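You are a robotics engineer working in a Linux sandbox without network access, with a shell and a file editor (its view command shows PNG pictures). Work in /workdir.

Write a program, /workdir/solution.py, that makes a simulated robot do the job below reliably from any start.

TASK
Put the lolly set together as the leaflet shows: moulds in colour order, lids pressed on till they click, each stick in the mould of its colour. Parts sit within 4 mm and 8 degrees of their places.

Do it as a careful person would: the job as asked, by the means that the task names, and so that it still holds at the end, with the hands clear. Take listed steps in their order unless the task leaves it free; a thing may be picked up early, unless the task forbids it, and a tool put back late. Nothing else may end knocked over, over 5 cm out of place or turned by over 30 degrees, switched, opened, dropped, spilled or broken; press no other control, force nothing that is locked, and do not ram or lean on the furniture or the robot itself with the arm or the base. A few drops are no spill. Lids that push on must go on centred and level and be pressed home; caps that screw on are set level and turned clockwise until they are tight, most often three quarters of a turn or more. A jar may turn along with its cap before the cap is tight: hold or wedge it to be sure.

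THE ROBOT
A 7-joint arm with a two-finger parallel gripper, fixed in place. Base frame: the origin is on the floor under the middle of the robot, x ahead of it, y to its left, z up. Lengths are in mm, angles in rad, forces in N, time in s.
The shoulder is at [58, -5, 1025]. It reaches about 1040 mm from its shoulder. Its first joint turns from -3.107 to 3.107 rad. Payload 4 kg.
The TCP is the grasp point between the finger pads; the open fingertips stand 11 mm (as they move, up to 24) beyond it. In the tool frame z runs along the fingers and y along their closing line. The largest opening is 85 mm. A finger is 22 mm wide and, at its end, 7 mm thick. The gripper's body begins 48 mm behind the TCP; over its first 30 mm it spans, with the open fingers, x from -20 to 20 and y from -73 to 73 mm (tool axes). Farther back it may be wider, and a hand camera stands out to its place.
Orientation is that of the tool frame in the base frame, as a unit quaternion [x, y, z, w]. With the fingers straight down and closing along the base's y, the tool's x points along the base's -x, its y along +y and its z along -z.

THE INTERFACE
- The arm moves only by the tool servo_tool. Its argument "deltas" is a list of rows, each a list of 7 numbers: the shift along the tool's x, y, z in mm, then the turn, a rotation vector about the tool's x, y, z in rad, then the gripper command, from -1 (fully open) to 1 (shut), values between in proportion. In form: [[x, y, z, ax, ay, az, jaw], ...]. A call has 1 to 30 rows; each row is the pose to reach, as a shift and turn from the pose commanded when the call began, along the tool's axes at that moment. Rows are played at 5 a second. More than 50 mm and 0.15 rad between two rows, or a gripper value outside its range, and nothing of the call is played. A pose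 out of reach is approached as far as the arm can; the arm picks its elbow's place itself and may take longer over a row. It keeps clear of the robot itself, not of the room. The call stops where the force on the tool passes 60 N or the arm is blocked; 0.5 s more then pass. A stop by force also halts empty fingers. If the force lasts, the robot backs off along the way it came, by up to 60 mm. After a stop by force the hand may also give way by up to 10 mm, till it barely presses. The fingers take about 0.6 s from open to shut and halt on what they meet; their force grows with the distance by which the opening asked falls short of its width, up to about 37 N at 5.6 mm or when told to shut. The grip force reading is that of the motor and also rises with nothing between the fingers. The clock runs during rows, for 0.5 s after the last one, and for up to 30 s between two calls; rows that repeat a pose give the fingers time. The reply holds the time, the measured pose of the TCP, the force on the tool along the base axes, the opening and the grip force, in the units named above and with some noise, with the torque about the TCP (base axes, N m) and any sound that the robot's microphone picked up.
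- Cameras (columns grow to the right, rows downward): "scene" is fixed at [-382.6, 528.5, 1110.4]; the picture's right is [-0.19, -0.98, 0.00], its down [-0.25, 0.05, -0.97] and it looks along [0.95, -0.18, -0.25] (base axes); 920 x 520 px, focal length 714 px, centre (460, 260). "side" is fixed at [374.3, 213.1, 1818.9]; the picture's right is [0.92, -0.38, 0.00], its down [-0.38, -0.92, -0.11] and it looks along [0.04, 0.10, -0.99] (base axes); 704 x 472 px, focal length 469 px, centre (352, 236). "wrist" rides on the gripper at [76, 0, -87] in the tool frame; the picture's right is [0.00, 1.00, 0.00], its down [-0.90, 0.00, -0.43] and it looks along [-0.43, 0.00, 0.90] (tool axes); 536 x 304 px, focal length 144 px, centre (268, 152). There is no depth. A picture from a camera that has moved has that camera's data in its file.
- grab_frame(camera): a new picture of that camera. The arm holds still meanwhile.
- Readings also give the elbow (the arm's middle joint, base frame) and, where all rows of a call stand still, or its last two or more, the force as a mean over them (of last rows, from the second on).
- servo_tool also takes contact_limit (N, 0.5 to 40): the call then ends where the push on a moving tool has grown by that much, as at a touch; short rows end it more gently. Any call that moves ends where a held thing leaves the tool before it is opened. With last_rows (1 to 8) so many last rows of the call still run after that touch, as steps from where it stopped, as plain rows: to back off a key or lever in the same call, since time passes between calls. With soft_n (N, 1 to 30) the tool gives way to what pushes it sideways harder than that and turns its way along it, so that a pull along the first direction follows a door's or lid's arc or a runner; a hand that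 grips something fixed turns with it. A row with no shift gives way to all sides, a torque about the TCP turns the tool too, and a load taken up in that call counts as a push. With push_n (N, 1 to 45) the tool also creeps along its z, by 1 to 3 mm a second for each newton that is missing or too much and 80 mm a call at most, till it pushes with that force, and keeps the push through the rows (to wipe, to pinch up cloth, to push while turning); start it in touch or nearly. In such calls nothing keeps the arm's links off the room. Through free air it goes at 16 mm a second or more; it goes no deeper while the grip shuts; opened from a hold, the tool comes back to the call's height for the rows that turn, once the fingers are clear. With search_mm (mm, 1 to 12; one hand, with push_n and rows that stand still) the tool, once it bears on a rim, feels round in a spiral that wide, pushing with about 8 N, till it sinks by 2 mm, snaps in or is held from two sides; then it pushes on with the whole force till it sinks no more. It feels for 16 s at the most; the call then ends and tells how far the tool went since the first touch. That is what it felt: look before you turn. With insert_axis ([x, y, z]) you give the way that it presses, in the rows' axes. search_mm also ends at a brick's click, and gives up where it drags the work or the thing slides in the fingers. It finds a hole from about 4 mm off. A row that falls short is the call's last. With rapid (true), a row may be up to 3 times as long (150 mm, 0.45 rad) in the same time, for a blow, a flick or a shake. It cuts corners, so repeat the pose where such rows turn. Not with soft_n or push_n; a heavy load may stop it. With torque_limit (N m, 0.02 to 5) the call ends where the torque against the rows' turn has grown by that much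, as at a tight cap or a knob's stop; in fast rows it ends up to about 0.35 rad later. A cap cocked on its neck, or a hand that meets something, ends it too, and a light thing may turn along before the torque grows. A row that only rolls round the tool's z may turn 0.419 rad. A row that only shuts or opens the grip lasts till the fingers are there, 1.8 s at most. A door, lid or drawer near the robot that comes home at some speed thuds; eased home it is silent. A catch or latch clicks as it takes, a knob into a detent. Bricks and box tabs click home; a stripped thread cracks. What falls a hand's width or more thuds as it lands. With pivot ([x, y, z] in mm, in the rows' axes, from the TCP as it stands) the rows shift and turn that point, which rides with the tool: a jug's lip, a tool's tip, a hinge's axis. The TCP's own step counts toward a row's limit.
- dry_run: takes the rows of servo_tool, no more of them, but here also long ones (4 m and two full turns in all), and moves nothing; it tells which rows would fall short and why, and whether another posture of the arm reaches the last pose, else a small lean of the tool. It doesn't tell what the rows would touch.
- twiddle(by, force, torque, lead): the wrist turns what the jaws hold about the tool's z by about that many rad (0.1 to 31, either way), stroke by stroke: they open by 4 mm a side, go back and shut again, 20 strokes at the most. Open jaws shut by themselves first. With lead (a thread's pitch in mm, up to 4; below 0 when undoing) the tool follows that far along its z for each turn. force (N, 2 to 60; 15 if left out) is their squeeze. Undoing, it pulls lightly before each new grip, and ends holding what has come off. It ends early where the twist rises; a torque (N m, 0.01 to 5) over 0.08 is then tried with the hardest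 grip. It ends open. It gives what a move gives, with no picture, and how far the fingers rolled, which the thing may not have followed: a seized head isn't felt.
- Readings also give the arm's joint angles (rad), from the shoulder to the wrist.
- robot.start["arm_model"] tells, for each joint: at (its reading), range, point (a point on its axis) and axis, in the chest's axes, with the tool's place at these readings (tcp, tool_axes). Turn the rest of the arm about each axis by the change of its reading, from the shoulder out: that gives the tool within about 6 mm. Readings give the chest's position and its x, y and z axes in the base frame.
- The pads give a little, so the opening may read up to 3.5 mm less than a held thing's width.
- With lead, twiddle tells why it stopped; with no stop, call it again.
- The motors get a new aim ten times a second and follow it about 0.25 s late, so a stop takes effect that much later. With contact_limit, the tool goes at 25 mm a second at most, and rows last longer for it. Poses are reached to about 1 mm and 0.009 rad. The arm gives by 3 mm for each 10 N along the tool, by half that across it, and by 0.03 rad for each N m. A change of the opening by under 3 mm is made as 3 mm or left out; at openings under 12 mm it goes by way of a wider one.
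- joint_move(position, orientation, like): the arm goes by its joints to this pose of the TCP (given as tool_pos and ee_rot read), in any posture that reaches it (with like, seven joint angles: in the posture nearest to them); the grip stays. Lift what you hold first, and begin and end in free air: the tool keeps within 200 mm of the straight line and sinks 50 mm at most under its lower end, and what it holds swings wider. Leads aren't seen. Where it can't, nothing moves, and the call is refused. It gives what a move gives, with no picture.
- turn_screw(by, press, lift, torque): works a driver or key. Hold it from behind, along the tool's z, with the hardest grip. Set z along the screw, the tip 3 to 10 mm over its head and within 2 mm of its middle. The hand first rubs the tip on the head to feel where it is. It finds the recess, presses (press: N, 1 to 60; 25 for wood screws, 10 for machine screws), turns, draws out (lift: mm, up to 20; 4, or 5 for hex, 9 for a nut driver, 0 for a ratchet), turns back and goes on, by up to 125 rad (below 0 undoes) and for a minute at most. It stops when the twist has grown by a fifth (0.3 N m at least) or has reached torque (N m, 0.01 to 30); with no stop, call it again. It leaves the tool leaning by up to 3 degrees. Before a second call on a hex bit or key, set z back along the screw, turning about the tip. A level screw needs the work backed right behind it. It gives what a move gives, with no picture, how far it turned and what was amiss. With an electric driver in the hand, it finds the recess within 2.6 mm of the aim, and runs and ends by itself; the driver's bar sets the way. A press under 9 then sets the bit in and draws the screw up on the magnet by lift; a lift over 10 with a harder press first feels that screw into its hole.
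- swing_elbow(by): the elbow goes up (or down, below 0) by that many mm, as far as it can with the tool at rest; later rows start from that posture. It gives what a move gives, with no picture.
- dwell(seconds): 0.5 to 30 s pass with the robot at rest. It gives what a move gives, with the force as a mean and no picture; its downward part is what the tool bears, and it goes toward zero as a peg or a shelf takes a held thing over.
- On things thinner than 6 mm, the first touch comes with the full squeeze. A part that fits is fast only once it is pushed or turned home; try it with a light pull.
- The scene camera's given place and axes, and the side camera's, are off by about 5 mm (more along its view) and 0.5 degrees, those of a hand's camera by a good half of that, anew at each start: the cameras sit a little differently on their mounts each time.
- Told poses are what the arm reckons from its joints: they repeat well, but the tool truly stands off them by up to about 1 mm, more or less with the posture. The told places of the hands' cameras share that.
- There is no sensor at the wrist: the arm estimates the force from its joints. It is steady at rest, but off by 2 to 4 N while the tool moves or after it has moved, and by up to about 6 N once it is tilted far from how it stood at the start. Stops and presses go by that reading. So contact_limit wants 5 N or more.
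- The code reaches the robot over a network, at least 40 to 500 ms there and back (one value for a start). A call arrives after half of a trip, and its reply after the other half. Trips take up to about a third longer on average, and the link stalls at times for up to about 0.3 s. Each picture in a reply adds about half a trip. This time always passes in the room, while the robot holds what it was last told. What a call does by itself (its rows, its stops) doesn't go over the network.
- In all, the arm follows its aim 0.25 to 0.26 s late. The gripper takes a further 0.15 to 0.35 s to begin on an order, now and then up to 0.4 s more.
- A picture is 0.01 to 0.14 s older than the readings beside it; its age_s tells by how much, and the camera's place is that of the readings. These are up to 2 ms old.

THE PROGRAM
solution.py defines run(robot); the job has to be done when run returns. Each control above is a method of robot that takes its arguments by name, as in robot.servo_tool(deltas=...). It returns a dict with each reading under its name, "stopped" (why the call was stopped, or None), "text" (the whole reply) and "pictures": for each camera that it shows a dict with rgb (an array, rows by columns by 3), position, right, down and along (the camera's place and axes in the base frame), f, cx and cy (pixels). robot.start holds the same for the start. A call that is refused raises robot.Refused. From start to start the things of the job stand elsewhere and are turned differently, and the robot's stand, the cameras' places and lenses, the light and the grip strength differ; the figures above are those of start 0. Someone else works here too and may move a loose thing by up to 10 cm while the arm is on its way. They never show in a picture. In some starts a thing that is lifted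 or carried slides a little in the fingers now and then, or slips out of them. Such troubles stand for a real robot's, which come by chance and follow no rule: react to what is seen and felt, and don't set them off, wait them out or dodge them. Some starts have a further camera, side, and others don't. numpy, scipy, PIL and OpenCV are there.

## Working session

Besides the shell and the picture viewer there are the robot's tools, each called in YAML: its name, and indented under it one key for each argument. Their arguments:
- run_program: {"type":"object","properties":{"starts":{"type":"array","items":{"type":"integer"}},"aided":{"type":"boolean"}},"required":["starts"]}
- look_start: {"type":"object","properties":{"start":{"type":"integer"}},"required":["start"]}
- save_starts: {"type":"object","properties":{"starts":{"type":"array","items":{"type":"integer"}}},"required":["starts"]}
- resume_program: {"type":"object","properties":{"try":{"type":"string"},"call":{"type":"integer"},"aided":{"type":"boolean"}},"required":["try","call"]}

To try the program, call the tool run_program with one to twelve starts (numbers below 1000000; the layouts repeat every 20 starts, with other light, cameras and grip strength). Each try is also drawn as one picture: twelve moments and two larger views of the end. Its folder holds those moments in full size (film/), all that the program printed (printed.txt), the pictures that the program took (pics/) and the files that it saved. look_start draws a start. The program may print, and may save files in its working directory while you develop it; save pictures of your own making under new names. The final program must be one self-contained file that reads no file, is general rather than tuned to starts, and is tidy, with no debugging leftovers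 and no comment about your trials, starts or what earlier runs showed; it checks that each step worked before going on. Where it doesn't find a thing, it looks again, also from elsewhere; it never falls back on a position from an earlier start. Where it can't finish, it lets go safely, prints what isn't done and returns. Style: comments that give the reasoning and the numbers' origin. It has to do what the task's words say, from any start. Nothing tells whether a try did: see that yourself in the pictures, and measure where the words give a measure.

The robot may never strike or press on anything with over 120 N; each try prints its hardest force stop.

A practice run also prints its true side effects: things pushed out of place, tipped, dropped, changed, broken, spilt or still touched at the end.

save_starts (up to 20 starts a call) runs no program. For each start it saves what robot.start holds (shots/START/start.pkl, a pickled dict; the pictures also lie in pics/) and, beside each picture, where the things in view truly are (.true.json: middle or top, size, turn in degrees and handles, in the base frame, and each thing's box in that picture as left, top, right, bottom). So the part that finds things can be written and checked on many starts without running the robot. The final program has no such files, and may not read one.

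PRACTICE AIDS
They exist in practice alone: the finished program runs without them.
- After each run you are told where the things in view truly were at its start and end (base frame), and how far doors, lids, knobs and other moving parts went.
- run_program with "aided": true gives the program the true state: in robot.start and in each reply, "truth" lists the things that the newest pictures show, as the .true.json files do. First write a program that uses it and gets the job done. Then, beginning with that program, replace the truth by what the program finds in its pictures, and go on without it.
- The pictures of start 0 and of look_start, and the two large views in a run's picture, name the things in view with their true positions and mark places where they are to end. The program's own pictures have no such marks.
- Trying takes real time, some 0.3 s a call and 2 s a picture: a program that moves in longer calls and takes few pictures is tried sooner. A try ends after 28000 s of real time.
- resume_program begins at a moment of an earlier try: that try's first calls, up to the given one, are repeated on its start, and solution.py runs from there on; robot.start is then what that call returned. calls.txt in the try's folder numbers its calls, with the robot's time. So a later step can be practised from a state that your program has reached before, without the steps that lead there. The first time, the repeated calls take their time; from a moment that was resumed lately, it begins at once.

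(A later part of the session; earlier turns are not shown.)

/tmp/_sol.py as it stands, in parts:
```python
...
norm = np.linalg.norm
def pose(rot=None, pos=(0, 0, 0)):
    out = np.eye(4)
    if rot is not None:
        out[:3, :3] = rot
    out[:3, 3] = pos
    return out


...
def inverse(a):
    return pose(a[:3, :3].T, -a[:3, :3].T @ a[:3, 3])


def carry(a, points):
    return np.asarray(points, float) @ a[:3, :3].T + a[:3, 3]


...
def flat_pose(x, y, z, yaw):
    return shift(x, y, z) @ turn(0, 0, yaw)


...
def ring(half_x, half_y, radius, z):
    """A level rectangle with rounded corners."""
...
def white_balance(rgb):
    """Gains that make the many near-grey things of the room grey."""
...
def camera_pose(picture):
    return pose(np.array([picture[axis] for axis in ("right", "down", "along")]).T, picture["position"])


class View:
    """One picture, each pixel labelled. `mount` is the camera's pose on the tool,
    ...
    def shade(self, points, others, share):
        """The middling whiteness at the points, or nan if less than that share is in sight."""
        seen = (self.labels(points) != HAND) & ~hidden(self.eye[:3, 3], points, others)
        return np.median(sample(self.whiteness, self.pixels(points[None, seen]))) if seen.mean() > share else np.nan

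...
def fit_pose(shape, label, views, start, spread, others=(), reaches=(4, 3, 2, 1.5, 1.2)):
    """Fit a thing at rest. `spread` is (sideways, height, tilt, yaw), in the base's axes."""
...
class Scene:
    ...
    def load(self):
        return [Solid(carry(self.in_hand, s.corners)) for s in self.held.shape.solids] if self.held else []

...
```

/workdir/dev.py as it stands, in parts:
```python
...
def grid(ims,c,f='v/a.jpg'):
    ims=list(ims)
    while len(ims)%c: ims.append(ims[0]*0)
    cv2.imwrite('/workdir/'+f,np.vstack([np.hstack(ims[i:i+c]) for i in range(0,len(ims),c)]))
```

```bash
cd /workdir && grep -n "side\|trouble" runs/019_start22/log.txt | head -60; echo; grep -n "side\|trouble" runs/019_start23/log.txt | head -50
```

```text
1:30 side [613.8 147.1 754.8] [-16.6 -15.1  -6.1 -16.8]
3:30 side [619.8 -37.7 755. ] [ -7.4  -9.3 -13.  -10.9]
5:30 side [544.1  17.9 754.9] [ -8.6 -10.4 -11.3  -9.2]
7:30 side [334.7 325.5 756. ] [nan nan nan nan]
9:30 side [536.3 175.5 755.4] [ -6.2 -10.4 -12.1  -8. ]
11:30 side [635.   71.2 754.8] [ -9.9 -10.7  -9.  -12.1]
13:30 side [568.7 352.3 750.6] [nan  1. nan nan]
15:30 side [382.7 322.6 751.2] [nan 8.8 nan nan]
16:30 side [383.8 323.  746.4] [ nan -6.8  nan  nan]
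18:30 side [438.7 341.6 756.2] [nan nan nan nan]
20:30 side [506.3 342.7 750.6] [-5.5  nan  nan  nan]
73:75 trouble the arm stopped on its way: stopped in row 6: the held thing left the tool; the commanded pose is now the measured one
205:202 side [619.3 -37.8 753.7] [4.2]
206:202 trouble the lid lies the other way up
229:228 side [634.2  71.5 754. ] [-0.1]
252:251 side [543.9  18.  753.9] [3.6]
253:251 trouble the lid lies the other way up
275:277 side [536.1 175.3 754.2] [-1.9]
301:302 side [613.5 147.  753.7] [6.7]
302:302 trouble the lid lies the other way up
323:326 side [544.1  16.9 754.2] [3.1]
324:326 trouble the lid lies the other way up
345:352 side [544.1  17.4 753.5] [1.4]
346:352 trouble the lid lies the other way up
368:377 side [544.1  17.6 754.2] [3.1]
369:377 trouble the lid lies the other way up
391:404 side [543.8  17.7 754.5] [1.6]
392:404 trouble the lid lies the other way up
413:428 side [618.8 -37.6 753.9] [1.9]
414:428 trouble the lid lies the other way up
436:456 side [619.7 -37.4 753.7] [3.]
437:456 trouble the lid lies the other way up
458:481 side [618.6 -38.2 754.2] [1.7]
459:481 trouble the lid lies the other way up
481:509 side [619.2 -37.2 753.9] [-2.5]
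542:579 side [543.4  17.9 753.4] [-2.2]
553:588 side [586.9  30.1 753.8] [-0.6]
564:607 side [278.6 665.4 762.3] [17.1]
565:607 trouble the lid lies the other way up
586:633 side [278.3 665.3 762.3] []
591:641 trouble the arm stopped on its way: stopped in row 15: the arm was blocked; the commanded pose is now the measured one
614:663 trouble the arm stopped on its way: stopped in row 14: the held thing left the tool; the commanded pose is now the measured one
632:684 side [425.3 344.7 750.2] [nan nan nan nan]
634:684 side [476.6 352.4 750.4] [nan nan nan nan]
636:684 side [529.4 370.5 744.8] [nan nan nan 1.1]
637:684 side [528.9 369.7 745.9] [ nan  nan -1.3  8.1]
639:684 side [174.5 344.  750.9] [-0.9]
640:684 side [173.8 345.6 746.4] [12.8  9.8]
642:684 side [375.9 334.8 756. ] [nan nan]
644:684 side [674.5 259.8 752.7] [18.1 -0.1  4.4 12.6]
645:684 side [674.5 261.3 754.9] [-16.8 -28.  -43.9 -29.2]
647:684 side [103.  359.2 757.2] [0.7]
648:684 side [102.5 360.6 746.4] [5.3]
650:684 side [349.2 174.9 759.4] [-0.2]
651:684 side [350.5 175.2 746.4] [-3.6]
653:684 side [191.3 327.  760.3] [-4.9]
654:684 side [191.6 328.7 746.4] [10.3]
656:684 side [152.2 366.1 754.3] [-4.]
657:684 side [156.6 363.7 746.4] [8.6 9.7]
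659:684 side [331.5 191.2 759.5] []

1:30 side [637.1 151.7 756.5] [-11.4   0.3  -8.1 -10.6]
3:30 side [704.1  46.1 756.5] [-13.   -7.7 -13.7 -11.7]
5:30 side [562.6   9.4 755.7] [ -8.8 -11.5 -11.9 -10.6]
7:30 side [484.  132.7 755.8] [-11.5 -10.6  -8.1 -14.1]
9:30 side [579.3 125.8 756.2] [-13.2  -7.8 -10.9  -8.2]
11:30 side [579.  928.8 748.6] [nan]
13:30 side [509.7 355.7 753.2] [ nan  nan -8.6  nan]
15:30 side [620.2 170.4 750. ] [ -2.7  -7.4  -5.1 -29.2]
16:30 side [623.7 167.5 756.2] [30.7  6.3 14.4 15.8]
18:30 side [427.3 300.3 755.1] [nan nan nan nan]
20:30 side [651.2 136.  756.2] [ -8.8  -6.4 -23.2 -13.4]
21:30 side [651.  135.8 756.2] [-3.   2.5 16.5 13. ]
110:117 side [483.5 132.3 755.1] [0.7]
111:117 trouble the lid lies the other way up
134:143 side [562.3   8.8 755.3] [-3.4]
158:166 side [579.7 126.1 755.2] [-0.8]
182:191 side [703.4  45.3 755.8] [-2.8]
203:211 side [637.  151.3 755.7] [6.3]
204:211 trouble the lid lies the other way up
225:236 side [636.8 150.8 755.6] [4.4]
226:236 trouble the lid lies the other way up
247:264 side [637.5 151.6 756.1] [2.6]
248:264 trouble the lid lies the other way up
313:338 side [636.9 150.9 755.8] [-1.1]
327:352 trouble the lid did not go where it was pushed
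346:374 side [696.5  85.9 756.2] [ -8.2 -17.  -10.7 -11.3]
348:374 side [105.2 354.1 747.8] [1.6]
349:374 side [108.1 356.8 747.8] [-5.5]
351:374 side [386.2 261.1 764.8] []
352:374 side [382.8 260.6 747.8] [ nan  4.6 11.8]
354:374 side [431.  296.1 754.8] [nan nan]
356:374 side [128.2 290.2 758.5] [2.]
357:374 side [130.2 289.6 747.7] [-0.9]
359:374 side [175.5 344.1 760.7] [-8.7]
360:374 side [176.4 345.5 747.8] [12.8]
362:374 side [284.3 130.4 751.2] [5.6]
363:374 side [282.3 129.1 747.8] [-7.6]
365:374 side [344.5 209.5 750.3] [nan]
379:383 side [696.2  86.4 755.1] [-6.1 -7.8 -3.3 -4.7]
381:383 side [386.8 263.4 747.8] [  nan  -6.1 -25.3]
382:383 side [387.2 258.4 747.7] [ nan  2.6 31.2]
384:383 side [105.2 354.1 747.8] [1.6]
385:383 side [108.1 356.8 747.8] [-5.5]
387:383 side [128.2 290.2 758.5] [2.]
388:383 side [130.2 289.6 747.7] [-0.9]
390:383 side [175.5 344.1 760.7] [-8.7]
391:383 side [176.4 345.5 747.8] [12.8]
393:383 side [284.3 130.4 751.2] [5.6]
394:383 side [282.3 129.1 747.8] [-7.6]
396:383 side [422.7 294.3 761.5] [  nan  -5.3  -3.5 -48.7]
```

```bash
cd /workdir && cat crp.py pic.py cl.py res.py t_fl.py t_ab.py
```

```text
"""crp.py run a b x y z [n] [size]: crops of wrist pictures (calls a..b) nearest to the point"""
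import sys,pickle,cv2,numpy as np,dev
L=pickle.load(open(f'runs/{sys.argv[1]}/log.pkl','rb')); a,b=int(sys.argv[2]),int(sys.argv[3]); P=np.array(sys.argv[4:7],float)
n=int(sys.argv[7]) if len(sys.argv)>7 else 8; s=int(sys.argv[8]) if len(sys.argv)>8 else 80; out=[]
for i in range(a,b+1):
    if L[i][0]!='grab_frame': continue
    p=L[i][2]['pictures']['wrist']; d=P-p['position']; z=d@p['along']
    u,v=p['cx']+p['f']*(d@p['right'])/z,p['cy']+p['f']*(d@p['down'])/z
    if z>20 and 0<u<536 and 0<v<304:
        im=cv2.resize(cv2.getRectSubPix(p['rgb'][:,:,::-1].copy(),(s,s),(float(u),float(v))),(400,400),interpolation=cv2.INTER_CUBIC); cv2.putText(im,f'{i} d{np.linalg.norm(d):.0f}',(5,20),0,.7,(0,0,255),2); out.append((np.linalg.norm(d),i,im))
out=sorted(sorted(out,key=lambda o:o[0])[:n],key=lambda o:o[1]); dev.grid([o[2] for o in out],4)
"""pic.py run call[,call..] [scale] : wrist pictures of those calls -> v/a.jpg ; 's' = scene, 'd' = side"""
import sys,pickle,cv2,numpy as np,dev
L=pickle.load(open(f'runs/{sys.argv[1]}/log.pkl','rb')); k=float(sys.argv[3]) if len(sys.argv)>3 else 1.5
ims=[]
for c in sys.argv[2].split(','):
    p=L[0][2]['pictures'][{'s':'scene','d':'side'}[c]] if c in 'sd' else L[int(c)][2]['pictures']['wrist']
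    im=cv2.resize(p['rgb'][:,:,::-1],(int(536*k),int(304*k)),interpolation=cv2.INTER_CUBIC); cv2.putText(im,c,(5,20),0,.7,(0,0,255),2); ims.append(im)
dev.grid(ims,min(len(ims),max(1,int(1700/(536*k)))))
"""cl.py run a b : list calls a..b with pose, joints and changes in truth"""
import sys,pickle,numpy as np
from scipy.spatial.transform import Rotation as R
np.set_printoptions(precision=1,suppress=True,linewidth=200)
L=pickle.load(open(f'runs/{sys.argv[1]}/log.pkl','rb')); a,b=int(sys.argv[2]),int(sys.argv[3]); pat=sys.argv[4] if len(sys.argv)>4 else ''
seen=set(); key=lambda t:(t['name'],tuple(round(c) for c in t['centre']),round(t['yaw']),round(t['tilt']))
old=[]
for i,(n,k,r) in enumerate(L[:b+1]):
    new=[]
    for t in r.get('truth') or []:
        kk=key(t)
        if not any(o[0]==kk[0] and np.abs(np.subtract(o[1],kk[1])).max()<2 and abs(o[2]-kk[2])<2 and abs(o[3]-kk[3])<2 for o in old[-400:]): new.append(kk); old.append(kk)
    if i<a: continue
    s=''
    if 'tool_pos' in r and n!='grab_frame':
        M=R.from_quat(r['ee_rot']).as_matrix()
        s=f"{np.array(r['tool_pos'])} z{M[:,2].round(2).tolist()} w{r['gripper_width']:.0f} F{np.array(r['force']).round()}"+(f" J{np.array(r['joint angles'])}" if 'j' in sys.argv[5:] else '')
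    print(i,n[:5],len(k.get('deltas',[])) or '',k.get('contact_limit',''),s,(r['stopped'] or '')[:45] if 'stopped' in r else '',' '.join(f"\n      {x}" for x in new if pat in x[0]))
"""res.py RUNPREFIX: short digest of each try's log"""
import sys,glob,re,pickle
for d in sorted(glob.glob(f'runs/{sys.argv[1]}*')):
    try: T=open(d+'/log.txt').read().splitlines()
    except OSError: continue
    ins=[l for l in T if ' insert ' in l]; bad=[l for l in ins if '(0, 0)' not in l or float(l.split(') ')[1].split()[0])>3.5]
    print(d[5:],'inserts',len(ins),'snaps',sum('snap' in l and 'reply' in l for l in T),'elbow',sum(' elbow ' in l for l in T),'presses',' '.join(l.split()[2] for l in T if l.split()[1:2]==['press']))
    for l in T:
        if l in bad or re.search('trouble|unflip|pushed|thud|Error|left the',l): print('   ',l[:130])
import dev,numpy as np,sys,glob,time
from t_dump import rebuild
S=dev.load()
def err(p,T):
    c=[t for t in T if all(w in t['name'] for w in p.name.split())]
    if not c: return f'{p.name} NOTRUTH {p.pose[:3,3].round()}'
    t=min(c,key=lambda t:S.norm(p.pose[:3,3]-t['centre'])); e=S.norm(p.pose[:3,3]-t['centre']); tl=np.degrees(S.tilt_of(p.pose))
    return f"{p.name} e{e:.0f} t{tl:.0f}/{t['tilt']:.0f}"+(f" BAD{p.pose[:3,3].round()}{t['centre']}" if e>4 or abs(tl-t['tilt'])>12 else '')
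def one(name):
    J,views,d,L=rebuild(S,name); sc=J.scene; out=[name]
    def LOG(*a):
        if a[0] in V: out.append('   '+' '.join(('sup %.2f seen %.0f'%(x.support,x.seen) if isinstance(x,S.Fit) else str(x.round()) if isinstance(x,np.ndarray) else str(x)) for x in a))
    T=[t for v in views for t in L[v.call][2].get('truth') or []]
    S.LOG=LOG; t=time.process_time(); lost=sc.find_parts(views)
    out[0]+=f' {time.process_time()-t:.0f}s '+' '.join(err(p,T) for p in lost)+' missing '+str([p.name for p in sc.parts() if p.pose is None])
    return '\n'.join(out)
V=('lid?','side') if '-v' in sys.argv else ()
if __name__=='__main__':
    from multiprocessing import Pool
    for o in Pool(2).imap(one,[f[6:-4] for a in sys.argv[1:] if a!='-v' for f in sorted(glob.glob(f'dumps/{a}*'))]): print(o,flush=True)
import sys,pickle,types,numpy as np
np.set_printoptions(precision=2,suppress=True,linewidth=200)
class Done(BaseException): pass
class Rep:
    class Refused(Exception): pass
    def __init__(s,L,stop=1e9): s.L=L; s.i=0; s.start=L[0][2]; s.stop=stop
    def __getattr__(s,n):
        def g(**k):
            s.i+=1
            if s.i>=len(s.L) or s.i>s.stop: raise Done
            if s.L[s.i][0]!=n: print('diverged',s.i); raise Done
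            return s.L[s.i][2]
        return g
def load(run):
    S=types.ModuleType('s'); exec(open(f'runs/{run}/solution.py').read(),S.__dict__); return S,pickle.load(open(f'runs/{run}/log.pkl','rb'))
def one(a):
    run,stop=a; S,L=load(run); R=Rep(L,stop); old=S.Job.locate; out=[]
    def locate(self,target,views):
        sc=self.scene
        if sc.held.shape is S.LID and len(views)==2:
            base=sc.seated(S.MOULD,target.index); ps=[]
            for vs in (views,views[:1],views[1:]):
                f=sc.fit_near(base,vs,base.pose,(1.5,.4,.015,.03),(3,2,1.5,1.2)); ps.append(S.carry(f.pose,[0,0,45]))
            Rm=views[1].tool[:3,:3]; d=(S.inverse(sc.as_taken)@sc.in_hand) if hasattr(sc,'as_taken') else np.eye(4)
            out.append(f'{run} {R.i} above {(ps[1]-ps[0])@Rm} hover {(ps[2]-ps[0])@Rm} inhand {(sc.in_hand-getattr(sc,"as_taken",sc.in_hand))[:3,3]}')
        return old(self,target,views)
    S.Job.locate=locate
    try: S._run(R)
    except Done: pass
    return '\n'.join(out)
if __name__=='__main__':
    from multiprocessing import Pool
    for o in Pool(2).imap(one,[('013_start2',210),('013_start3',230),('014_start17',260),('014_start19',220),('014_start4',345)]): print(o,flush=True)
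```

```bash
cd /workdir && cat > t_x.py <<'E'
import pickle,cv2,numpy as np,dev
out=[]
for run,i,P in [('019_start22',202,(619,-38,761)),('019_start22',302,(613.5,147,761)),('019_start22',228,(634,71,761)),('019_start22',607,(278.6,665.4,768)),('019_start23',211,(637,151,762)),('019_start23',143,(562,9,762)),('019_start22',28,(614,147,761)),('019_start22',14,(614,147,761))]:
    L=pickle.load(open(f'runs/{run}/log.pkl','rb'))
    while L[i][0]!='grab_frame': i-=1
    p=L[i][2]['pictures']['wrist']; d=np.array(P)-p['position']; z=d@p['along']
    u,v=p['cx']+p['f']*(d@p['right'])/z,p['cy']+p['f']*(d@p['down'])/z
    im=cv2.resize(cv2.getRectSubPix(p['rgb'][:,:,::-1].copy(),(90,90),(float(u),float(v))),(400,400),interpolation=cv2.INTER_CUBIC); cv2.putText(im,f'{i} d{np.linalg.norm(d):.0f}',(5,20),0,.7,(0,0,255),2); out.append(im)
dev.grid(out,4)
E
python t_x.py
```

```text
(no output)
```

View /workdir/v/a.jpg

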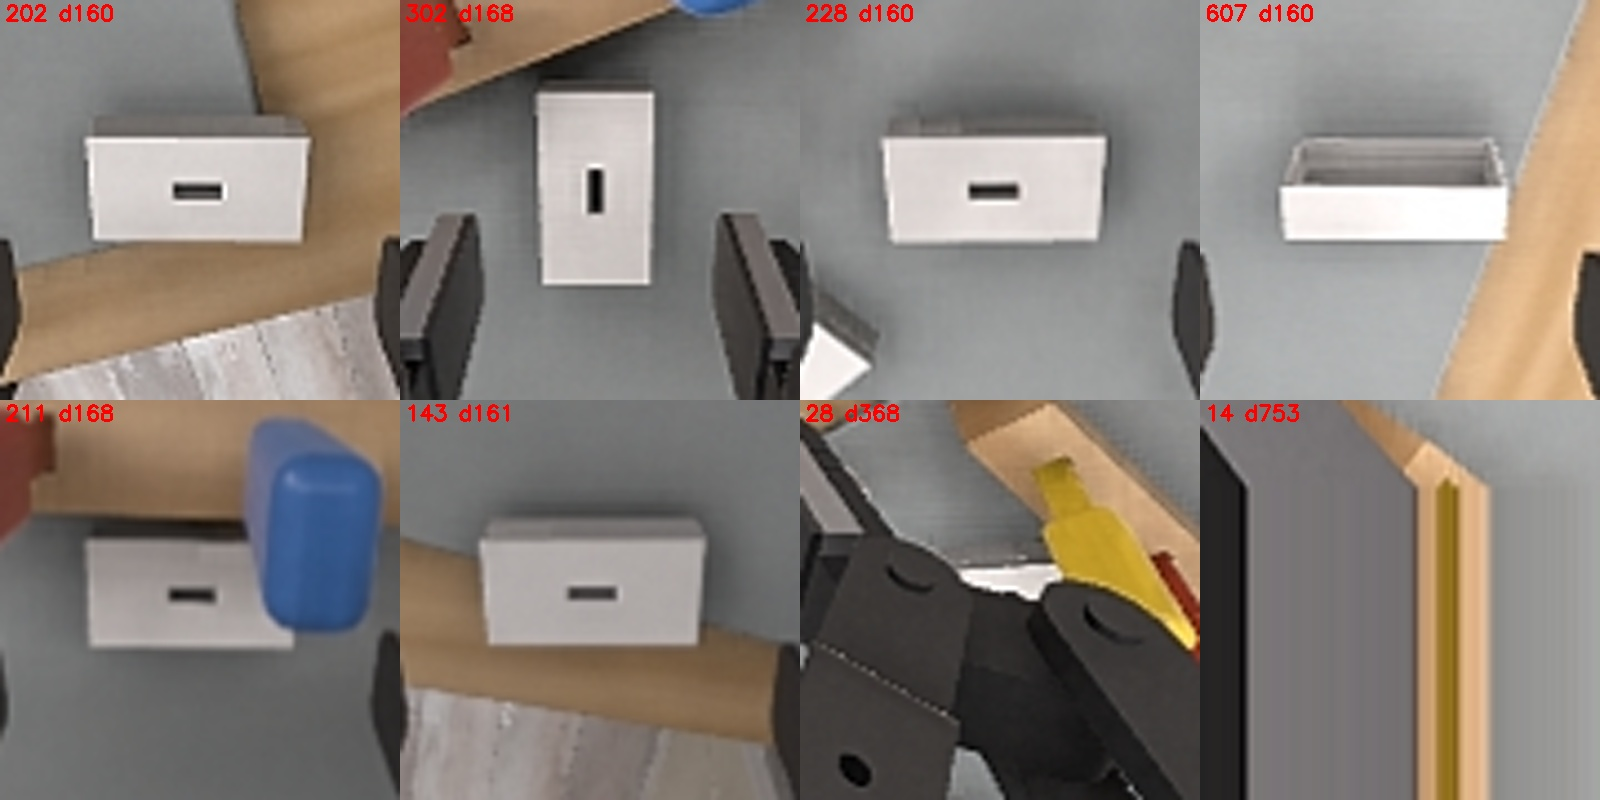

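```bash
cd /workdir && cat > t_side.py <<'E'
"""collect crops + features for lids with known truth (tilt ~0 or ~180) from logs"""
import pickle,cv2,numpy as np,dev,glob,sys
S=dev.load()
rows=[]
for run in sorted(glob.glob('runs/01[4-9]_*')):
    try: L=pickle.load(open(run+'/log.pkl','rb'))
    except Exception: continue
    n=0
    for i,(name,k,r) in enumerate(L):
        if name!='grab_frame': continue
        for t in r.get('truth') or []:
            if 'lid' in t['name'] and t['tilt']>60 and t['centre'][2]<765:
                p=r['pictures']['wrist']; d=np.array(t['centre'])-p['position']
                if np.linalg.norm(d)<260: rows.append((run[5:],i,np.round(t['centre']),round(t['tilt']),round(t['yaw']),round(np.linalg.norm(d))))
for r in rows: print(*r)
E
timeout 550 python t_side.py | awk '{k=$1" "$3" "$4" "$5" "$6; if(c[k]++<3) print}' | head -60
```

```text
018_start30 490 [607. 179. 755.] 180 42 250
018_start30 530 [606. 179. 755.] 180 42 257
018_start30 546 [606. 179. 755.] 180 42 151
018_start30 551 [626. 159. 755.] 180 44 150
018_start30 587 [626. 159. 755.] 180 44 167
018_start30 683 [617.  46. 755.] 180 -1 178
018_start30 688 [617.  46. 755.] 180 -1 159
018_start30 805 [611.  45. 755.] 180 0 164
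018_start30 811 [611.  45. 755.] 180 0 169
018_start30 906 [614.  46. 755.] 180 -90 170
018_start30 911 [614.  46. 755.] 180 -90 168
018_start30 1007 [613.  46. 755.] 180 -90 175
018_start30 1012 [613.  46. 755.] 180 -90 167
018_start30 1026 [614.  46. 755.] 180 -180 166
018_start30 1225 [ 94. 442. 752.] 169 103 163
018_start30 1717 [612.  46. 755.] 180 -120 168
018_start30 1723 [612.  46. 755.] 180 -120 176
018_start30 1828 [611.  51. 755.] 180 33 194
018_start30 1833 [611.  51. 755.] 180 33 161
018_start30 1897 [616.  43. 755.] 180 -60 159
018_start30 1902 [616.  43. 755.] 180 -60 160
018_start30 2102 [613.  46. 755.] 180 -91 170
018_start30 2205 [614.  45. 755.] 180 -90 177
018_start30 2210 [614.  45. 755.] 180 -90 163
018_start30 2285 [615.  45. 755.] 180 -120 164
019_start22 602 [279. 665. 762.] 90 140 173
019_start22 607 [279. 665. 762.] 90 140 165
019_start22 633 [279. 665. 762.] 90 140 173
019_start22 696 [674. 261. 755.] 180 58 158
019_start22 701 [682. 257. 755.] 180 59 160
019_start22 706 [682. 257. 755.] 180 59 157
```

```bash
cd /workdir && cat > t_x.py <<'E'
import pickle,cv2,numpy as np,dev
out=[]; C={}
for run,i,P in [('018_start30',546,(606,179,761)),('018_start30',587,(626,159,761)),('018_start30',688,(617,46,761)),('018_start30',906,(614,46,761)),('018_start30',1225,(94,442,761)),('018_start30',490,(607,179,761)),('019_start22',696,(674,261,761)),('019_start22',706,(682,257,761))]:
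    L=C.get(run) or C.setdefault(run,pickle.load(open(f'runs/{run}/log.pkl','rb')))
    while L[i][0]!='grab_frame': i-=1
    p=L[i][2]['pictures']['wrist']; d=np.array(P)-p['position']; z=d@p['along']
    u,v=p['cx']+p['f']*(d@p['right'])/z,p['cy']+p['f']*(d@p['down'])/z
    im=cv2.resize(cv2.getRectSubPix(p['rgb'][:,:,::-1].copy(),(90,90),(float(u),float(v))),(400,400),interpolation=cv2.INTER_CUBIC); cv2.putText(im,f'{i} d{np.linalg.norm(d):.0f}',(5,20),0,.7,(0,0,255),2); out.append(im)
dev.grid(out,4)
E
python t_x.py; sed -n 535,640p runs/019_start22/log.txt | grep -v "confirm\|gone" | cut -c1-170; grep "trouble\|pushed" runs/019_start22/log.txt | tail -14 | cut -c1-150
```

```text
571 base lid 1 sup 0.87 seen 57 x [-0.05  0.11 -0.   -0.   -0.    0.01]
573 insert yellow stick (0, 0) -0.6 [-0.5 -3.   2. ] 0.0
579 side [543.4  17.9 753.4] [-2.2]
582 pushed lid [43.1 12.9  0. ] [ 0.2  0.3 -0.1] [-0.4 -1.3  0. ]
584 after push lid 1 sup 0.95 seen 55 x [-0.74 -0.33  0.18 -0.   -0.   -0.  ]
588 side [586.9  30.1 753.8] [-0.6]
594 hand lid sup 0.92 seen 78 x [-0.26  0.13 -0.25 -0.   -0.    0.   -0.12] | sup 0.92 seen 78 x [-0.26  0.13 -0.25 -0.   -0.    0.   -0.12]
594 hand lid sup 0.92 seen 78 x [-0.26  0.13 -0.25 -0.   -0.    0.   -0.12] | sup 0.93 seen 78 x [ 0.07  0.06 -0.04 -0.    0.    0.   -0.06]
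594 hand lid sup 0.92 seen 78 x [-0.26  0.13 -0.25 -0.   -0.    0.   -0.12] | sup 0.92 seen 78 x [-0.18  0.15 -0.59 -0.    0.    0.01 -0.  ]
597 hand lid sup 0.73 seen 78 x [-0.3   0.14 -0.22 -0.    0.01  0.    0.05] | sup 0.74 seen 78 x [ 0.06  0.09 -0.01 -0.    0.01 -0.   -0.02]
597 hand lid sup 0.73 seen 78 x [-0.3   0.14 -0.22 -0.    0.01  0.    0.05] | sup 0.75 seen 79 x [-0.05  0.07 -0.08 -0.    0.    0.   -0.18]
597 hand lid sup 0.73 seen 78 x [-0.3   0.14 -0.22 -0.    0.01  0.    0.05] | sup 0.75 seen 79 x [ 0.17  0.09 -0.14 -0.    0.01  0.   -0.  ]
599 insert lid (0, 0) -1.0 [-4.2 -3.1  2.9] 60.0
603 elbow [ 0.8  1.4 -0.3  0.6 -0.8  1.5  2. ] [-0.   0.3 -0. ]
607 side [278.6 665.4 762.3] [17.1]
607 trouble the lid lies the other way up
614 elbow [ 0.7  0.2  0.9  1.9 -0.3  0.9  0.3] [ 1.2 -0.1  0.1]
629 survey rack  8 sup 0.52 seen 496 x [-0.06 -0.    0.22  0.   -0.   -0.   -0.    0.    0.    0.  ]
633 side [278.3 665.3 762.3] []
639 hand lid sup 0.83 seen 89 x [-0.36  0.1  -0.18  0.    0.   -0.01  0.07] | sup 0.83 seen 89 x [-0.36  0.1  -0.18  0.    0.   -0.01  0.07]
639 hand lid sup 0.83 seen 89 x [-0.36  0.1  -0.18  0.    0.   -0.01  0.07] | sup 0.85 seen 89 x [ 0.03  0.07  0.05  0.    0.   -0.    0.19]
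639 hand lid sup 0.83 seen 89 x [-0.36  0.1  -0.18  0.    0.   -0.01  0.07] | sup 0.84 seen 89 x [-0.64  0.1   0.14  0.    0.   -0.01  0.  ]
641   reply stopped in row 15: the arm was blocked; the commanded pose is now the measured one []
641 trouble the arm stopped on its way: stopped in row 15: the arm was blocked; the commanded pose is now the measured one
644   reply stopped in row 4: the arm was blocked; the commanded pose is now the measured one []
646 hand lid sup 0.86 seen 89 x [-0.37 -0.12 -0.26  0.   -0.   -0.   -0.05] | sup 0.86 seen 89 x [-0.03  0.05 -0.05 -0.   -0.    0.   -0.01]
646 hand lid sup 0.86 seen 89 x [-0.37 -0.12 -0.26  0.   -0.   -0.   -0.05] | sup 0.87 seen 89 x [ 0.06 -0.08  0.01  0.    0.   -0.   -0.29]
646 hand lid sup 0.86 seen 89 x [-0.37 -0.12 -0.26  0.   -0.   -0.   -0.05] | sup 0.86 seen 89 x [ 0.05  0.07 -0.18 -0.   -0.    0.   -0.  ]
662 survey rack  8 sup 0.51 seen 383 x [ 0.39 -0.02 -0.29 -0.   -0.   -0.   -0.    0.    0.    0.  ]
663   reply stopped in row 14: the held thing left the tool; the commanded pose is now the measured one []
663 trouble the arm stopped on its way: stopped in row 14: the held thing left the tool; the commanded pose is now the measured one
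684 survey rack  8 sup 0.51 seen 619 x [-0.16 -0.06  0.04  0.   -0.    0.    0.    0.    0.    0.  ]
684 side [425.3 344.7 750.2] [nan nan nan nan]
684 lid? [424.  346.1 750.6] -> [425.3 344.7 750.2] 40 0 sup 0.87 seen 7 x [ 0.11  0.02 -0.01 -0.    0.   -0.01]
684 side [476.6 352.4 750.4] [nan nan nan nan]
684 lid? [476.5 353.6 750.6] -> [476.6 352.4 750.4] 40 0 sup 0.99 seen 6 x [-0.    0.02  0.   -0.   -0.    0.  ]
684 side [529.4 370.5 744.8] [nan nan nan 1.1]
684 side [528.9 369.7 745.9] [ nan  nan -1.3  8.1]
684 lid? [526.5 361.1 750.6] -> [529.4 370.5 744.7] 178 0 sup 0.61 seen 35 x [ 0.    0.03 -0.02  0.   -0.    0.  ]
684 side [174.5 344.  750.9] [-0.9]
684 side [173.8 345.6 746.4] [12.8  9.8]
916 trouble the arm stopped on its way: stopped in row 12: the held thing left the tool; the commanded pose is now the measured one
981 pushed lid [ 21.6 -39.5   0. ] [ 0.3  0.3 -0.4] [-1.9 -1.7 -1.3]
990 pushed lid [-22.2  39.1   0. ] [-0.1  0.2 -0.5] [-1.4 -2.   0.5]
999 pushed lid [ 21.7 -39.4   0. ] [-0.   0.4 -0.5] [-0.7 -0.3 -1.2]
1009 pushed lid [ 12.7 -43.2   0. ] [ 0.  -0.7  0.2] [-1.4 -3.2 -0.3]
1011 trouble the lid did not go where it was pushed
1062 trouble the lid lies the other way up
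1100 trouble the lid is not where it was
1137 pushed lid [12.3  8.6  0. ] [0.7 0.3 0.6] [-1.  -1.6 -1.8]
1146 pushed lid [ 25.1 -37.3   0. ] [-0.1 -0.1 -0.4] [-0.3 -0.7 -1.1]
1148 trouble the lid did not go where it was pushed
1215 trouble the lid can't be taken
1246 trouble the lid can't be taken
1277 trouble the lid can't be taken
```

View /workdir/v/a.jpg

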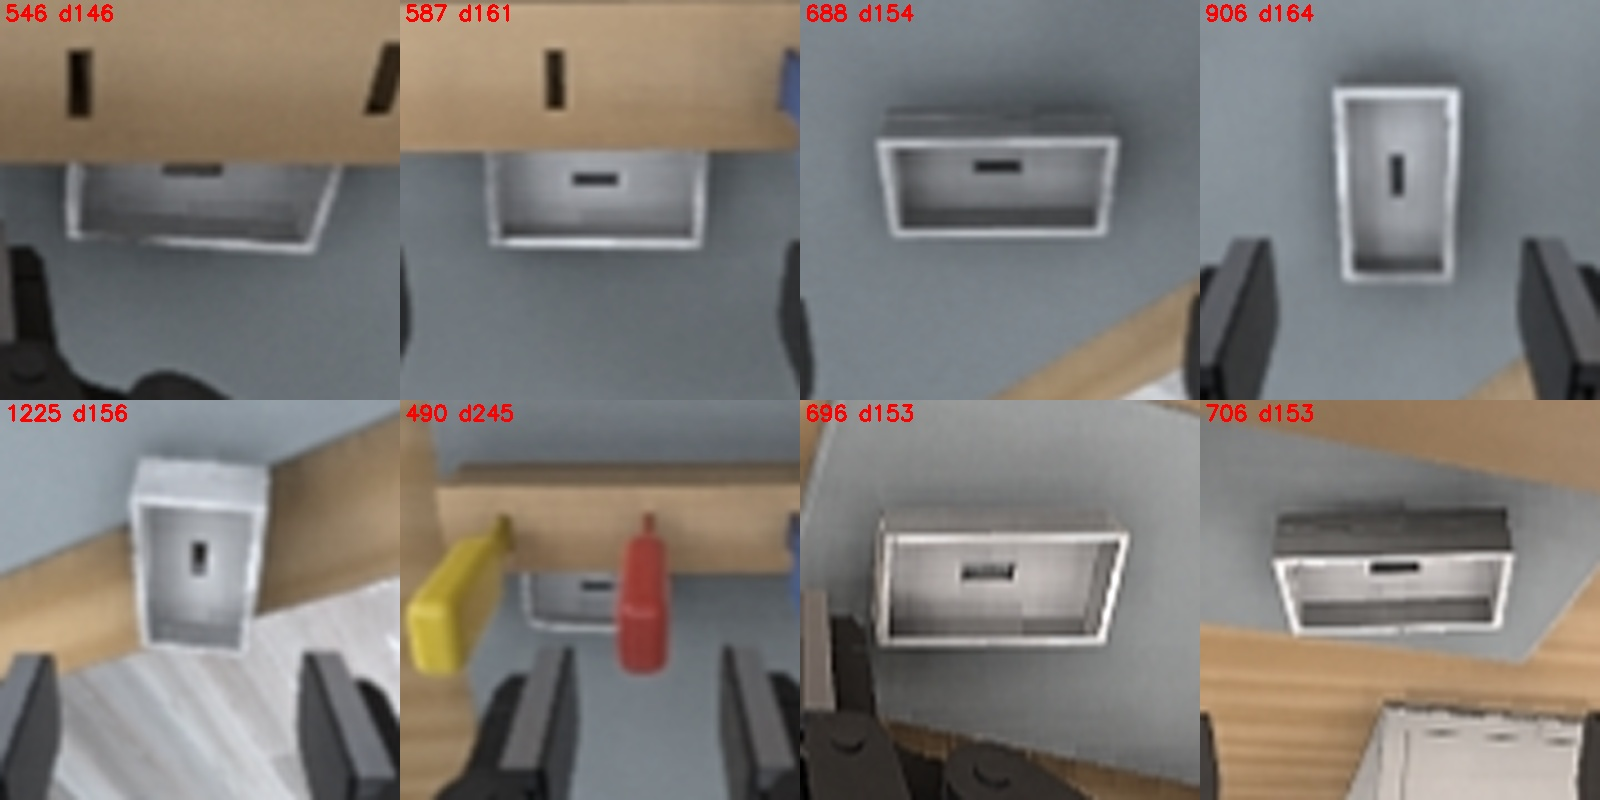

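```bash
cd /workdir && cat > t_side.py <<'E'
"""brightness profile across lids with known truth (tilt ~0 or ~180) -> side.pkl"""
import pickle,cv2,numpy as np,dev,glob,sys
S=dev.load()
INS=(1,2,3.5,4.5,6,8,10)
def one(run):
    try: L=pickle.load(open(run+'/log.pkl','rb'))
    except Exception: return []
    pic=L[0][2]['pictures']['wrist']; gain=S.white_balance(pic['rgb'])
    at=lambda r:S.pose(S.Rotation.from_quat(r['ee_rot']).as_matrix(),r['tool_pos'])
    told=S.inverse(at(L[0][2]))@S.camera_pose(pic); rows=[]; n={0:0,1:0}; w=85; rng=np.random.default_rng(0)
    for i,(name,k,r) in enumerate(L):
        w=r.get('gripper_width',w)
        if name!='grab_frame': continue
        v=None
        for t in r.get('truth') or []:
            if 'lid' in t['name'] and (t['tilt']>176 or t['tilt']<3) and t['centre'][2]<757:
                up=int(t['tilt']>90); p=r['pictures']['wrist']; d=S.norm(np.array(t['centre'])-p['position'])
                if d>420 or (d>200 and (n[up]>(150 if up else 30) or rng.random()<(0 if up else .5))): continue
                v=v or S.View(p,gain,S.camera_pose(p)@S.inverse(told),w,told,[])
                P=S.flat_pose(*t['centre'],np.radians(t['yaw']))
                f=S.fit_pose(S.LID,S.GREY,[v],P@S.UPTURN if up else P,(3,.3,.005,.02),(),(3,2,1.5))
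                P=f.pose@S.UPTURN if up else f.pose; sight=S.carry(S.inverse(P),v.eye[:3,3])
                if f.support<.5 or f.seen<15 or sight[2]<.35*S.norm(sight): continue
                pr=[v.shade(S.carry(P,np.linspace(a,np.roll(a,1,0),12).reshape(-1,3)),[],.6) for a in (S.ring(14.65-q,26.63-q,0,6.8) for q in INS)]
                z=S.carry(v.back,P[:3,3])[2]
                if np.isfinite(pr).all(): rows.append((run[5:],i,up,d,v.focal/z,sight[2]/S.norm(sight),*pr)); n[up]+=d>200
    return rows
if __name__=='__main__':
    from multiprocessing import Pool
    R=[r for o in Pool(2).imap(one,sorted(glob.glob('runs/01[5-9]_*'))) for r in o]; pickle.dump(R,open('side.pkl','wb')); print(len(R))
E
timeout 570 python t_side.py; python - <<'E'
import pickle,numpy as np
np.set_printoptions(precision=0,suppress=True,linewidth=200)
R=pickle.load(open('/workdir/side.pkl','rb')); A=np.array([r[2:] for r in R]); up=A[:,0]; d=A[:,1]; P=A[:,4:]
for lo,hi in ((100,200),(200,260),(260,320),(320,420)):
  for u in (0,1):
    m=(up==u)&(d>lo)&(d<=hi)
    if m.any(): print(lo,hi,u,m.sum(),'rim-4.5',np.percentile(100*(P[m,0]-P[m,3]),(1,10,50,90,99)),'8-4.5',np.percentile(100*(P[m,5]-P[m,3]),(1,10,50,90,99)),'10-3.5',np.percentile(100*(P[m,6]-P[m,2]),(1,10,50,90,99)),'prof',np.median(100*(P[m]-P[m,3:4]),0))
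E
```

```text
925
100 200 0 263 rim-4.5 [-21.  -6.   0.   4.   7.] 8-4.5 [-4. -1. -0.  1.  3.] 10-3.5 [-6. -2.  0.  2.  5.] prof [ 0.  1.  0.  0.  0. -0.  0.]
100 200 1 33 rim-4.5 [10. 15. 31. 59. 71.] 8-4.5 [-37. -15.   9.  17.  29.] 10-3.5 [-34. -15.   7.  22.  34.] prof [31. 26.  6.  0.  4.  9. 17.]
200 260 0 13 rim-4.5 [-11. -10.  -4.   0.   2.] 8-4.5 [-0. -0. -0.  0.  0.] 10-3.5 [-2. -1. -0.  0.  0.] prof [-4.  0.  0.  0. -0. -0.  0.]
260 320 0 97 rim-4.5 [-16. -10.  -4.  -1.   1.] 8-4.5 [-1. -1. -0.  1.  2.] 10-3.5 [-1. -1. -0.  1.  6.] prof [-4.  1.  0.  0. -0. -0.  0.]
260 320 1 67 rim-4.5 [-4.  8. 20. 39. 49.] 8-4.5 [-3.  3. 12. 33. 41.] 10-3.5 [-4.  1. 16. 23. 30.] prof [20. 17.  1.  0.  7. 12. 13.]
320 420 0 407 rim-4.5 [-19. -15. -10.  -3.   2.] 8-4.5 [-2. -1. -0.  0.  1.] 10-3.5 [-3. -2. -1.  1.  2.] prof [-10.  -1.   0.   0.  -1.  -0.  -0.]
320 420 1 45 rim-4.5 [-13.  -0.  17.  55.  63.] 8-4.5 [-5. -1.  6. 18. 34.] 10-3.5 [-5.  2.  5. 15. 28.] prof [17. 18.  3.  0.  4.  6.  7.]
```

```bash
cd /workdir && python - <<'E'
import pickle,numpy as np
np.set_printoptions(precision=0,suppress=True,linewidth=200)
R=pickle.load(open('/workdir/side.pkl','rb')); A=np.array([r[2:] for r in R]); up=A[:,0]; d=A[:,1]; sc=A[:,2]; P=100*A[:,4:]
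F={'rim':P[:,0]-P[:,3],'rim+c':P[:,0]-P[:,3]+abs(P[:,6]-P[:,3]),'rim+2c':P[:,0]-P[:,3]+2*abs(P[:,6]-P[:,3]),'ptp':np.ptp(P[:,1:],axis=1),'r2+c':P[:,1]-P[:,3]+abs(P[:,6]-P[:,3])}
for k,f in F.items():
  for lo,hi in ((100,200),(200,320),(320,420)):
    m=(d>lo)&(d<=hi); print(k,lo,hi,np.percentile(f[m&(up==0)],(10,50,90,99,100)),np.percentile(f[m&(up==1)],(0,5,10,50,90)))
E
```

```text
rim 100 200 [-6.  0.  4.  7.  9.] [ 9. 11. 15. 31. 59.]
rim 200 320 [-10.  -4.  -1.   2.   2.] [-7.  3.  8. 20. 39.]
rim 320 420 [-15. -10.  -3.   2.   3.] [-14.  -4.  -0.  17.  55.]
rim+c 100 200 [-5.  1.  6.  9. 11.] [20. 24. 27. 51. 87.]
rim+c 200 320 [-10.  -4.  -0.   2.   3.] [-3. 12. 15. 34. 70.]
rim+c 320 420 [-14.  -9.  -2.   2.  49.] [-11.   0.   5.  25.  69.]
rim+2c 100 200 [-4.  2.  7. 15. 18.] [ 25.  31.  35.  69. 115.]
rim+2c 200 320 [-9. -3.  1.  3. 10.] [ -0.  18.  21.  52. 102.]
rim+2c 320 420 [-13.  -8.  -2.   3. 105.] [-11.   4.  11.  31.  81.]
ptp 100 200 [ 1.  2.  5. 10. 27.] [17. 21. 22. 36. 53.]
ptp 200 320 [ 1.  1.  2.  9. 11.] [ 5.  9. 10. 19. 38.]
ptp 320 420 [ 1.  3.  5.  9. 56.] [ 5.  6.  7. 18. 49.]
r2+c 100 200 [0. 2. 4. 8. 9.] [21. 25. 29. 47. 73.]
r2+c 200 320 [-1.  1.  3.  4.  8.] [ 2. 13. 15. 30. 69.]
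r2+c 320 420 [-4. -1.  2.  4. 55.] [-8.  5.  9. 25. 62.]
```

```bash
cd /workdir && python - <<'E'
import pickle,numpy as np
np.set_printoptions(precision=0,suppress=True,linewidth=200)
R=pickle.load(open('/workdir/side.pkl','rb')); A=np.array([r[2:] for r in R]); up=A[:,0]; d=A[:,1]; sc=A[:,2]; P=100*A[:,4:]
F={'abs':abs(P[:,1]-P[:,3])+abs(P[:,6]-P[:,3]),'abs8':abs(P[:,1]-P[:,3])+abs(P[:,5]-P[:,3]),'mix':np.maximum(P[:,0]-P[:,3],abs(P[:,1]-P[:,3]))+abs(P[:,6]-P[:,3])}
for k,f in F.items():
  for lo,hi in ((100,200),(200,320),(320,420)):
    m=(d>lo)&(d<=hi); print(k,lo,hi,np.percentile(f[m&(up==0)],(10,50,90,97,99,100)),np.percentile(f[m&(up==1)],(0,5,10,50,90)))
E
grep -n "trouble\|insert\|pushed" runs/019_start30/log.txt | sed -n 1,200p | awk -F: '{print $2}' | grep -v "(0, 0) -" | cut -c1-130 | head -70
```

```text
abs 100 200 [ 1.  2.  5.  7. 10. 27.] [21. 25. 29. 47. 73.]
abs 200 320 [ 1.  2.  3.  4.  8. 11.] [ 5. 13. 15. 30. 69.]
abs 320 420 [ 1.  3.  6.  7. 11. 56.] [ 5.  8. 10. 25. 62.]
abs8 100 200 [ 1.  2.  4.  6.  9. 27.] [16. 23. 24. 41. 60.]
abs8 200 320 [1. 1. 3. 4. 8. 8.] [ 2. 10. 13. 26. 71.]
abs8 320 420 [ 1.  3.  6.  7.  9. 20.] [ 6.  7.  9. 26. 57.]
mix 100 200 [ 1.  3.  6.  9. 10. 27.] [26. 27. 29. 52. 87.]
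mix 200 320 [ 1.  2.  3.  4.  8. 11.] [ 5. 14. 15. 35. 71.]
mix 320 420 [ 1.  3.  6.  7. 11. 56.] [ 5.  8. 10. 25. 69.]
60 insert red mould (0, 0) 0.6 [-2.6  0.3  4.9] 0.0
77 insert orange mould (0, 0) 0.4 [-1.3 -1.4  4.5] 0.0
95 insert yellow mould (0, 0) 3.3 [-1.5 -0.6  1.5] 2.0
109 trouble the arm stopped on its way
152 insert yellow mould (0, 0) 0.8 [ 1.1 -0.6  3.9] 58.0
171 insert yellow mould (0, 0) 0.7 [0.  0.4 4.6] 0.0
189 insert green mould (0, 0) 0.2 [-0.6 -2.1  3.9] 0.0
207 insert blue mould (0, 0) 1.3 [0.2 0.7 0.7] 1.0
246 insert lid (0, 0) 0.3 [0.9 1.5 2.1] 0.0
268 insert lid (0, 0) 0.5 [-0.2  0.9  3.4] 0.0
290 insert lid (0, 0) 0.0 [-1.2 -0.9  2.3] 9.0
329 trouble the arm stopped on its way
376 insert lid (0, 0) 0.9 [-0.1 -0.7  3.6] 4.0
394 insert red stick (0, 0) 61.8 [ 0.  -0.3  1.4] 0.0
399 insert red stick (0, 0) 60.7 [-2.3  0.2  1.4] 0.0
404 insert red stick (0.7, 0) 60.3 [-0.6 -0.6  0.9] 1.0
409 insert red stick (-0.7, 0) 60.3 [-0.4  1.1  0.9] 1.0
414 insert red stick (0, 0.8) 59.8 [-1.3  0.6  0.8] 1.0
419 insert red stick (0, -0.8) 59.6 [0.1 0.4 0.3] 0.0
424 insert red stick (1.3, 0) 60.7 [ 0.3 -1.2  0.6] 0.0
429 insert red stick (-1.3, 0) 59.2 [ 0.1 -0.6  2. ] 0.0
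434 insert red stick (0, 0) 60.1 [0.5 0.5 1.1] 0.0
435 trouble the red stick does not go in
449 trouble the arm stopped on its way
493 insert yellow stick (0, 0) 0.1 [-2.   0.   4.7] 0.0
520 pushed green stick [-38.5  23.2   0. ] [0.3 0.4 0.8] [-0.6 -0.5  1.2]
522 trouble the green stick did not go where it was pushed
567 trouble the rack has been moved
577 trouble the arm stopped on its way
619 trouble the rack has been moved
646 insert red stick (0, 0) 3.5 [0.  0.5 1.2] 2.0
665 insert red stick (0, 0) 0.3 [-1.9 -0.2  3.4] 45.0
682 insert red stick (0, 0) 62.9 [-0.4 -0.4  1.3] 0.0
687 insert red stick (0, 0) 62.7 [-0.5  0.5  1.9] 0.0
692 insert red stick (0.7, 0) 62.5 [-0.7  1.5  0.7] 0.0
697 insert red stick (-0.7, 0) 62.8 [-0.3  1.8  1.3] 0.0
702 insert red stick (0, 0.8) 62.9 [-0.4  0.   1.1] 0.0
707 insert red stick (0, -0.8) 62.1 [-0.9  0.9  0.6] 0.0
712 insert red stick (1.3, 0) 61.6 [ 0.2 -0.3  0.3] 0.0
717 insert red stick (-1.3, 0) 62.9 [-2.5  0.2  1.6] 0.0
722 insert red stick (0, 0) 62.0 [-0.1 -0.5  1.1] 0.0
723 trouble the red stick does not go in
765 insert red stick (0, 0) 62.1 [-1.  -0.3 -0.3] 1.0
770 insert red stick (0, 0) 62.1 [0.2 0.1 0.4] 1.0
775 insert red stick (0.7, 0) 62.9 [-0.6  0.7  0.5] 1.0
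780 insert red stick (-0.7, 0) 61.9 [-0.3 -0.8  0.2] 1.0
785 insert red stick (0, 0.8) 61.7 [-0.6 -0.8  0.3] 1.0
790 insert red stick (0, -0.8) 61.8 [-0.7 -0.4  0. ] 1.0
795 insert red stick (1.3, 0) 62.2 [-0.2 -0.3  0.3] 1.0
800 insert red stick (-1.3, 0) 61.0 [0.7 0.  0.7] 1.0
805 insert red stick (0, 0) 61.2 [-0.9  0.7  2.1] 1.0
806 trouble the red stick does not go in
849 insert red stick (0, 0) 60.4 [1.6 2.  1.7] 16.0
854 insert red stick (0, 0) 60.1 [1.5 1.2 0.9] 16.0
859 insert red stick (0.7, 0) 60.3 [ 0.7 -0.1  0.5] 16.0
864 insert red stick (-0.7, 0) 60.3 [3.2 1.4 0.8] 16.0
869 insert red stick (0, 0.8) 59.9 [-0.7  1.9  0.3] 16.0
874 insert red stick (0, -0.8) 59.9 [0.7 0.1 2.9] 16.0
879 insert red stick (1.3, 0) 59.9 [-0.3  0.6  0.4] 16.0
884 insert red stick (-1.3, 0) 59.7 [1.7 0.9 0.8] 16.0
889 insert red stick (0, 0) 59.8 [0.5 0.  0.1] 16.0
890 trouble the red stick does not go in
915 insert red stick (0, 0) 0.0 [-1.8 -0.9  3.5] 16.0
932 insert red stick (0, 0) 60.5 [3.9 1.4 0.6] 16.0
937 insert red stick (0, 0) 60.3 [2.7 2.8 0.6] 16.0
942 insert red stick (0.7, 0) 59.9 [3.9 2.3 0. ] 16.0
947 insert red stick (-0.7, 0) 60.3 [2.4 1.1 1.7] 16.0
952 insert red stick (0, 0.8) 60.7 [3.3 2.2 2. ] 16.0
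957 insert red stick (0, -0.8) 60.4 [3.7 2.  1.3] 15.0
962 insert red stick (1.3, 0) 59.9 [3.4 1.9 0.5] 15.0
```

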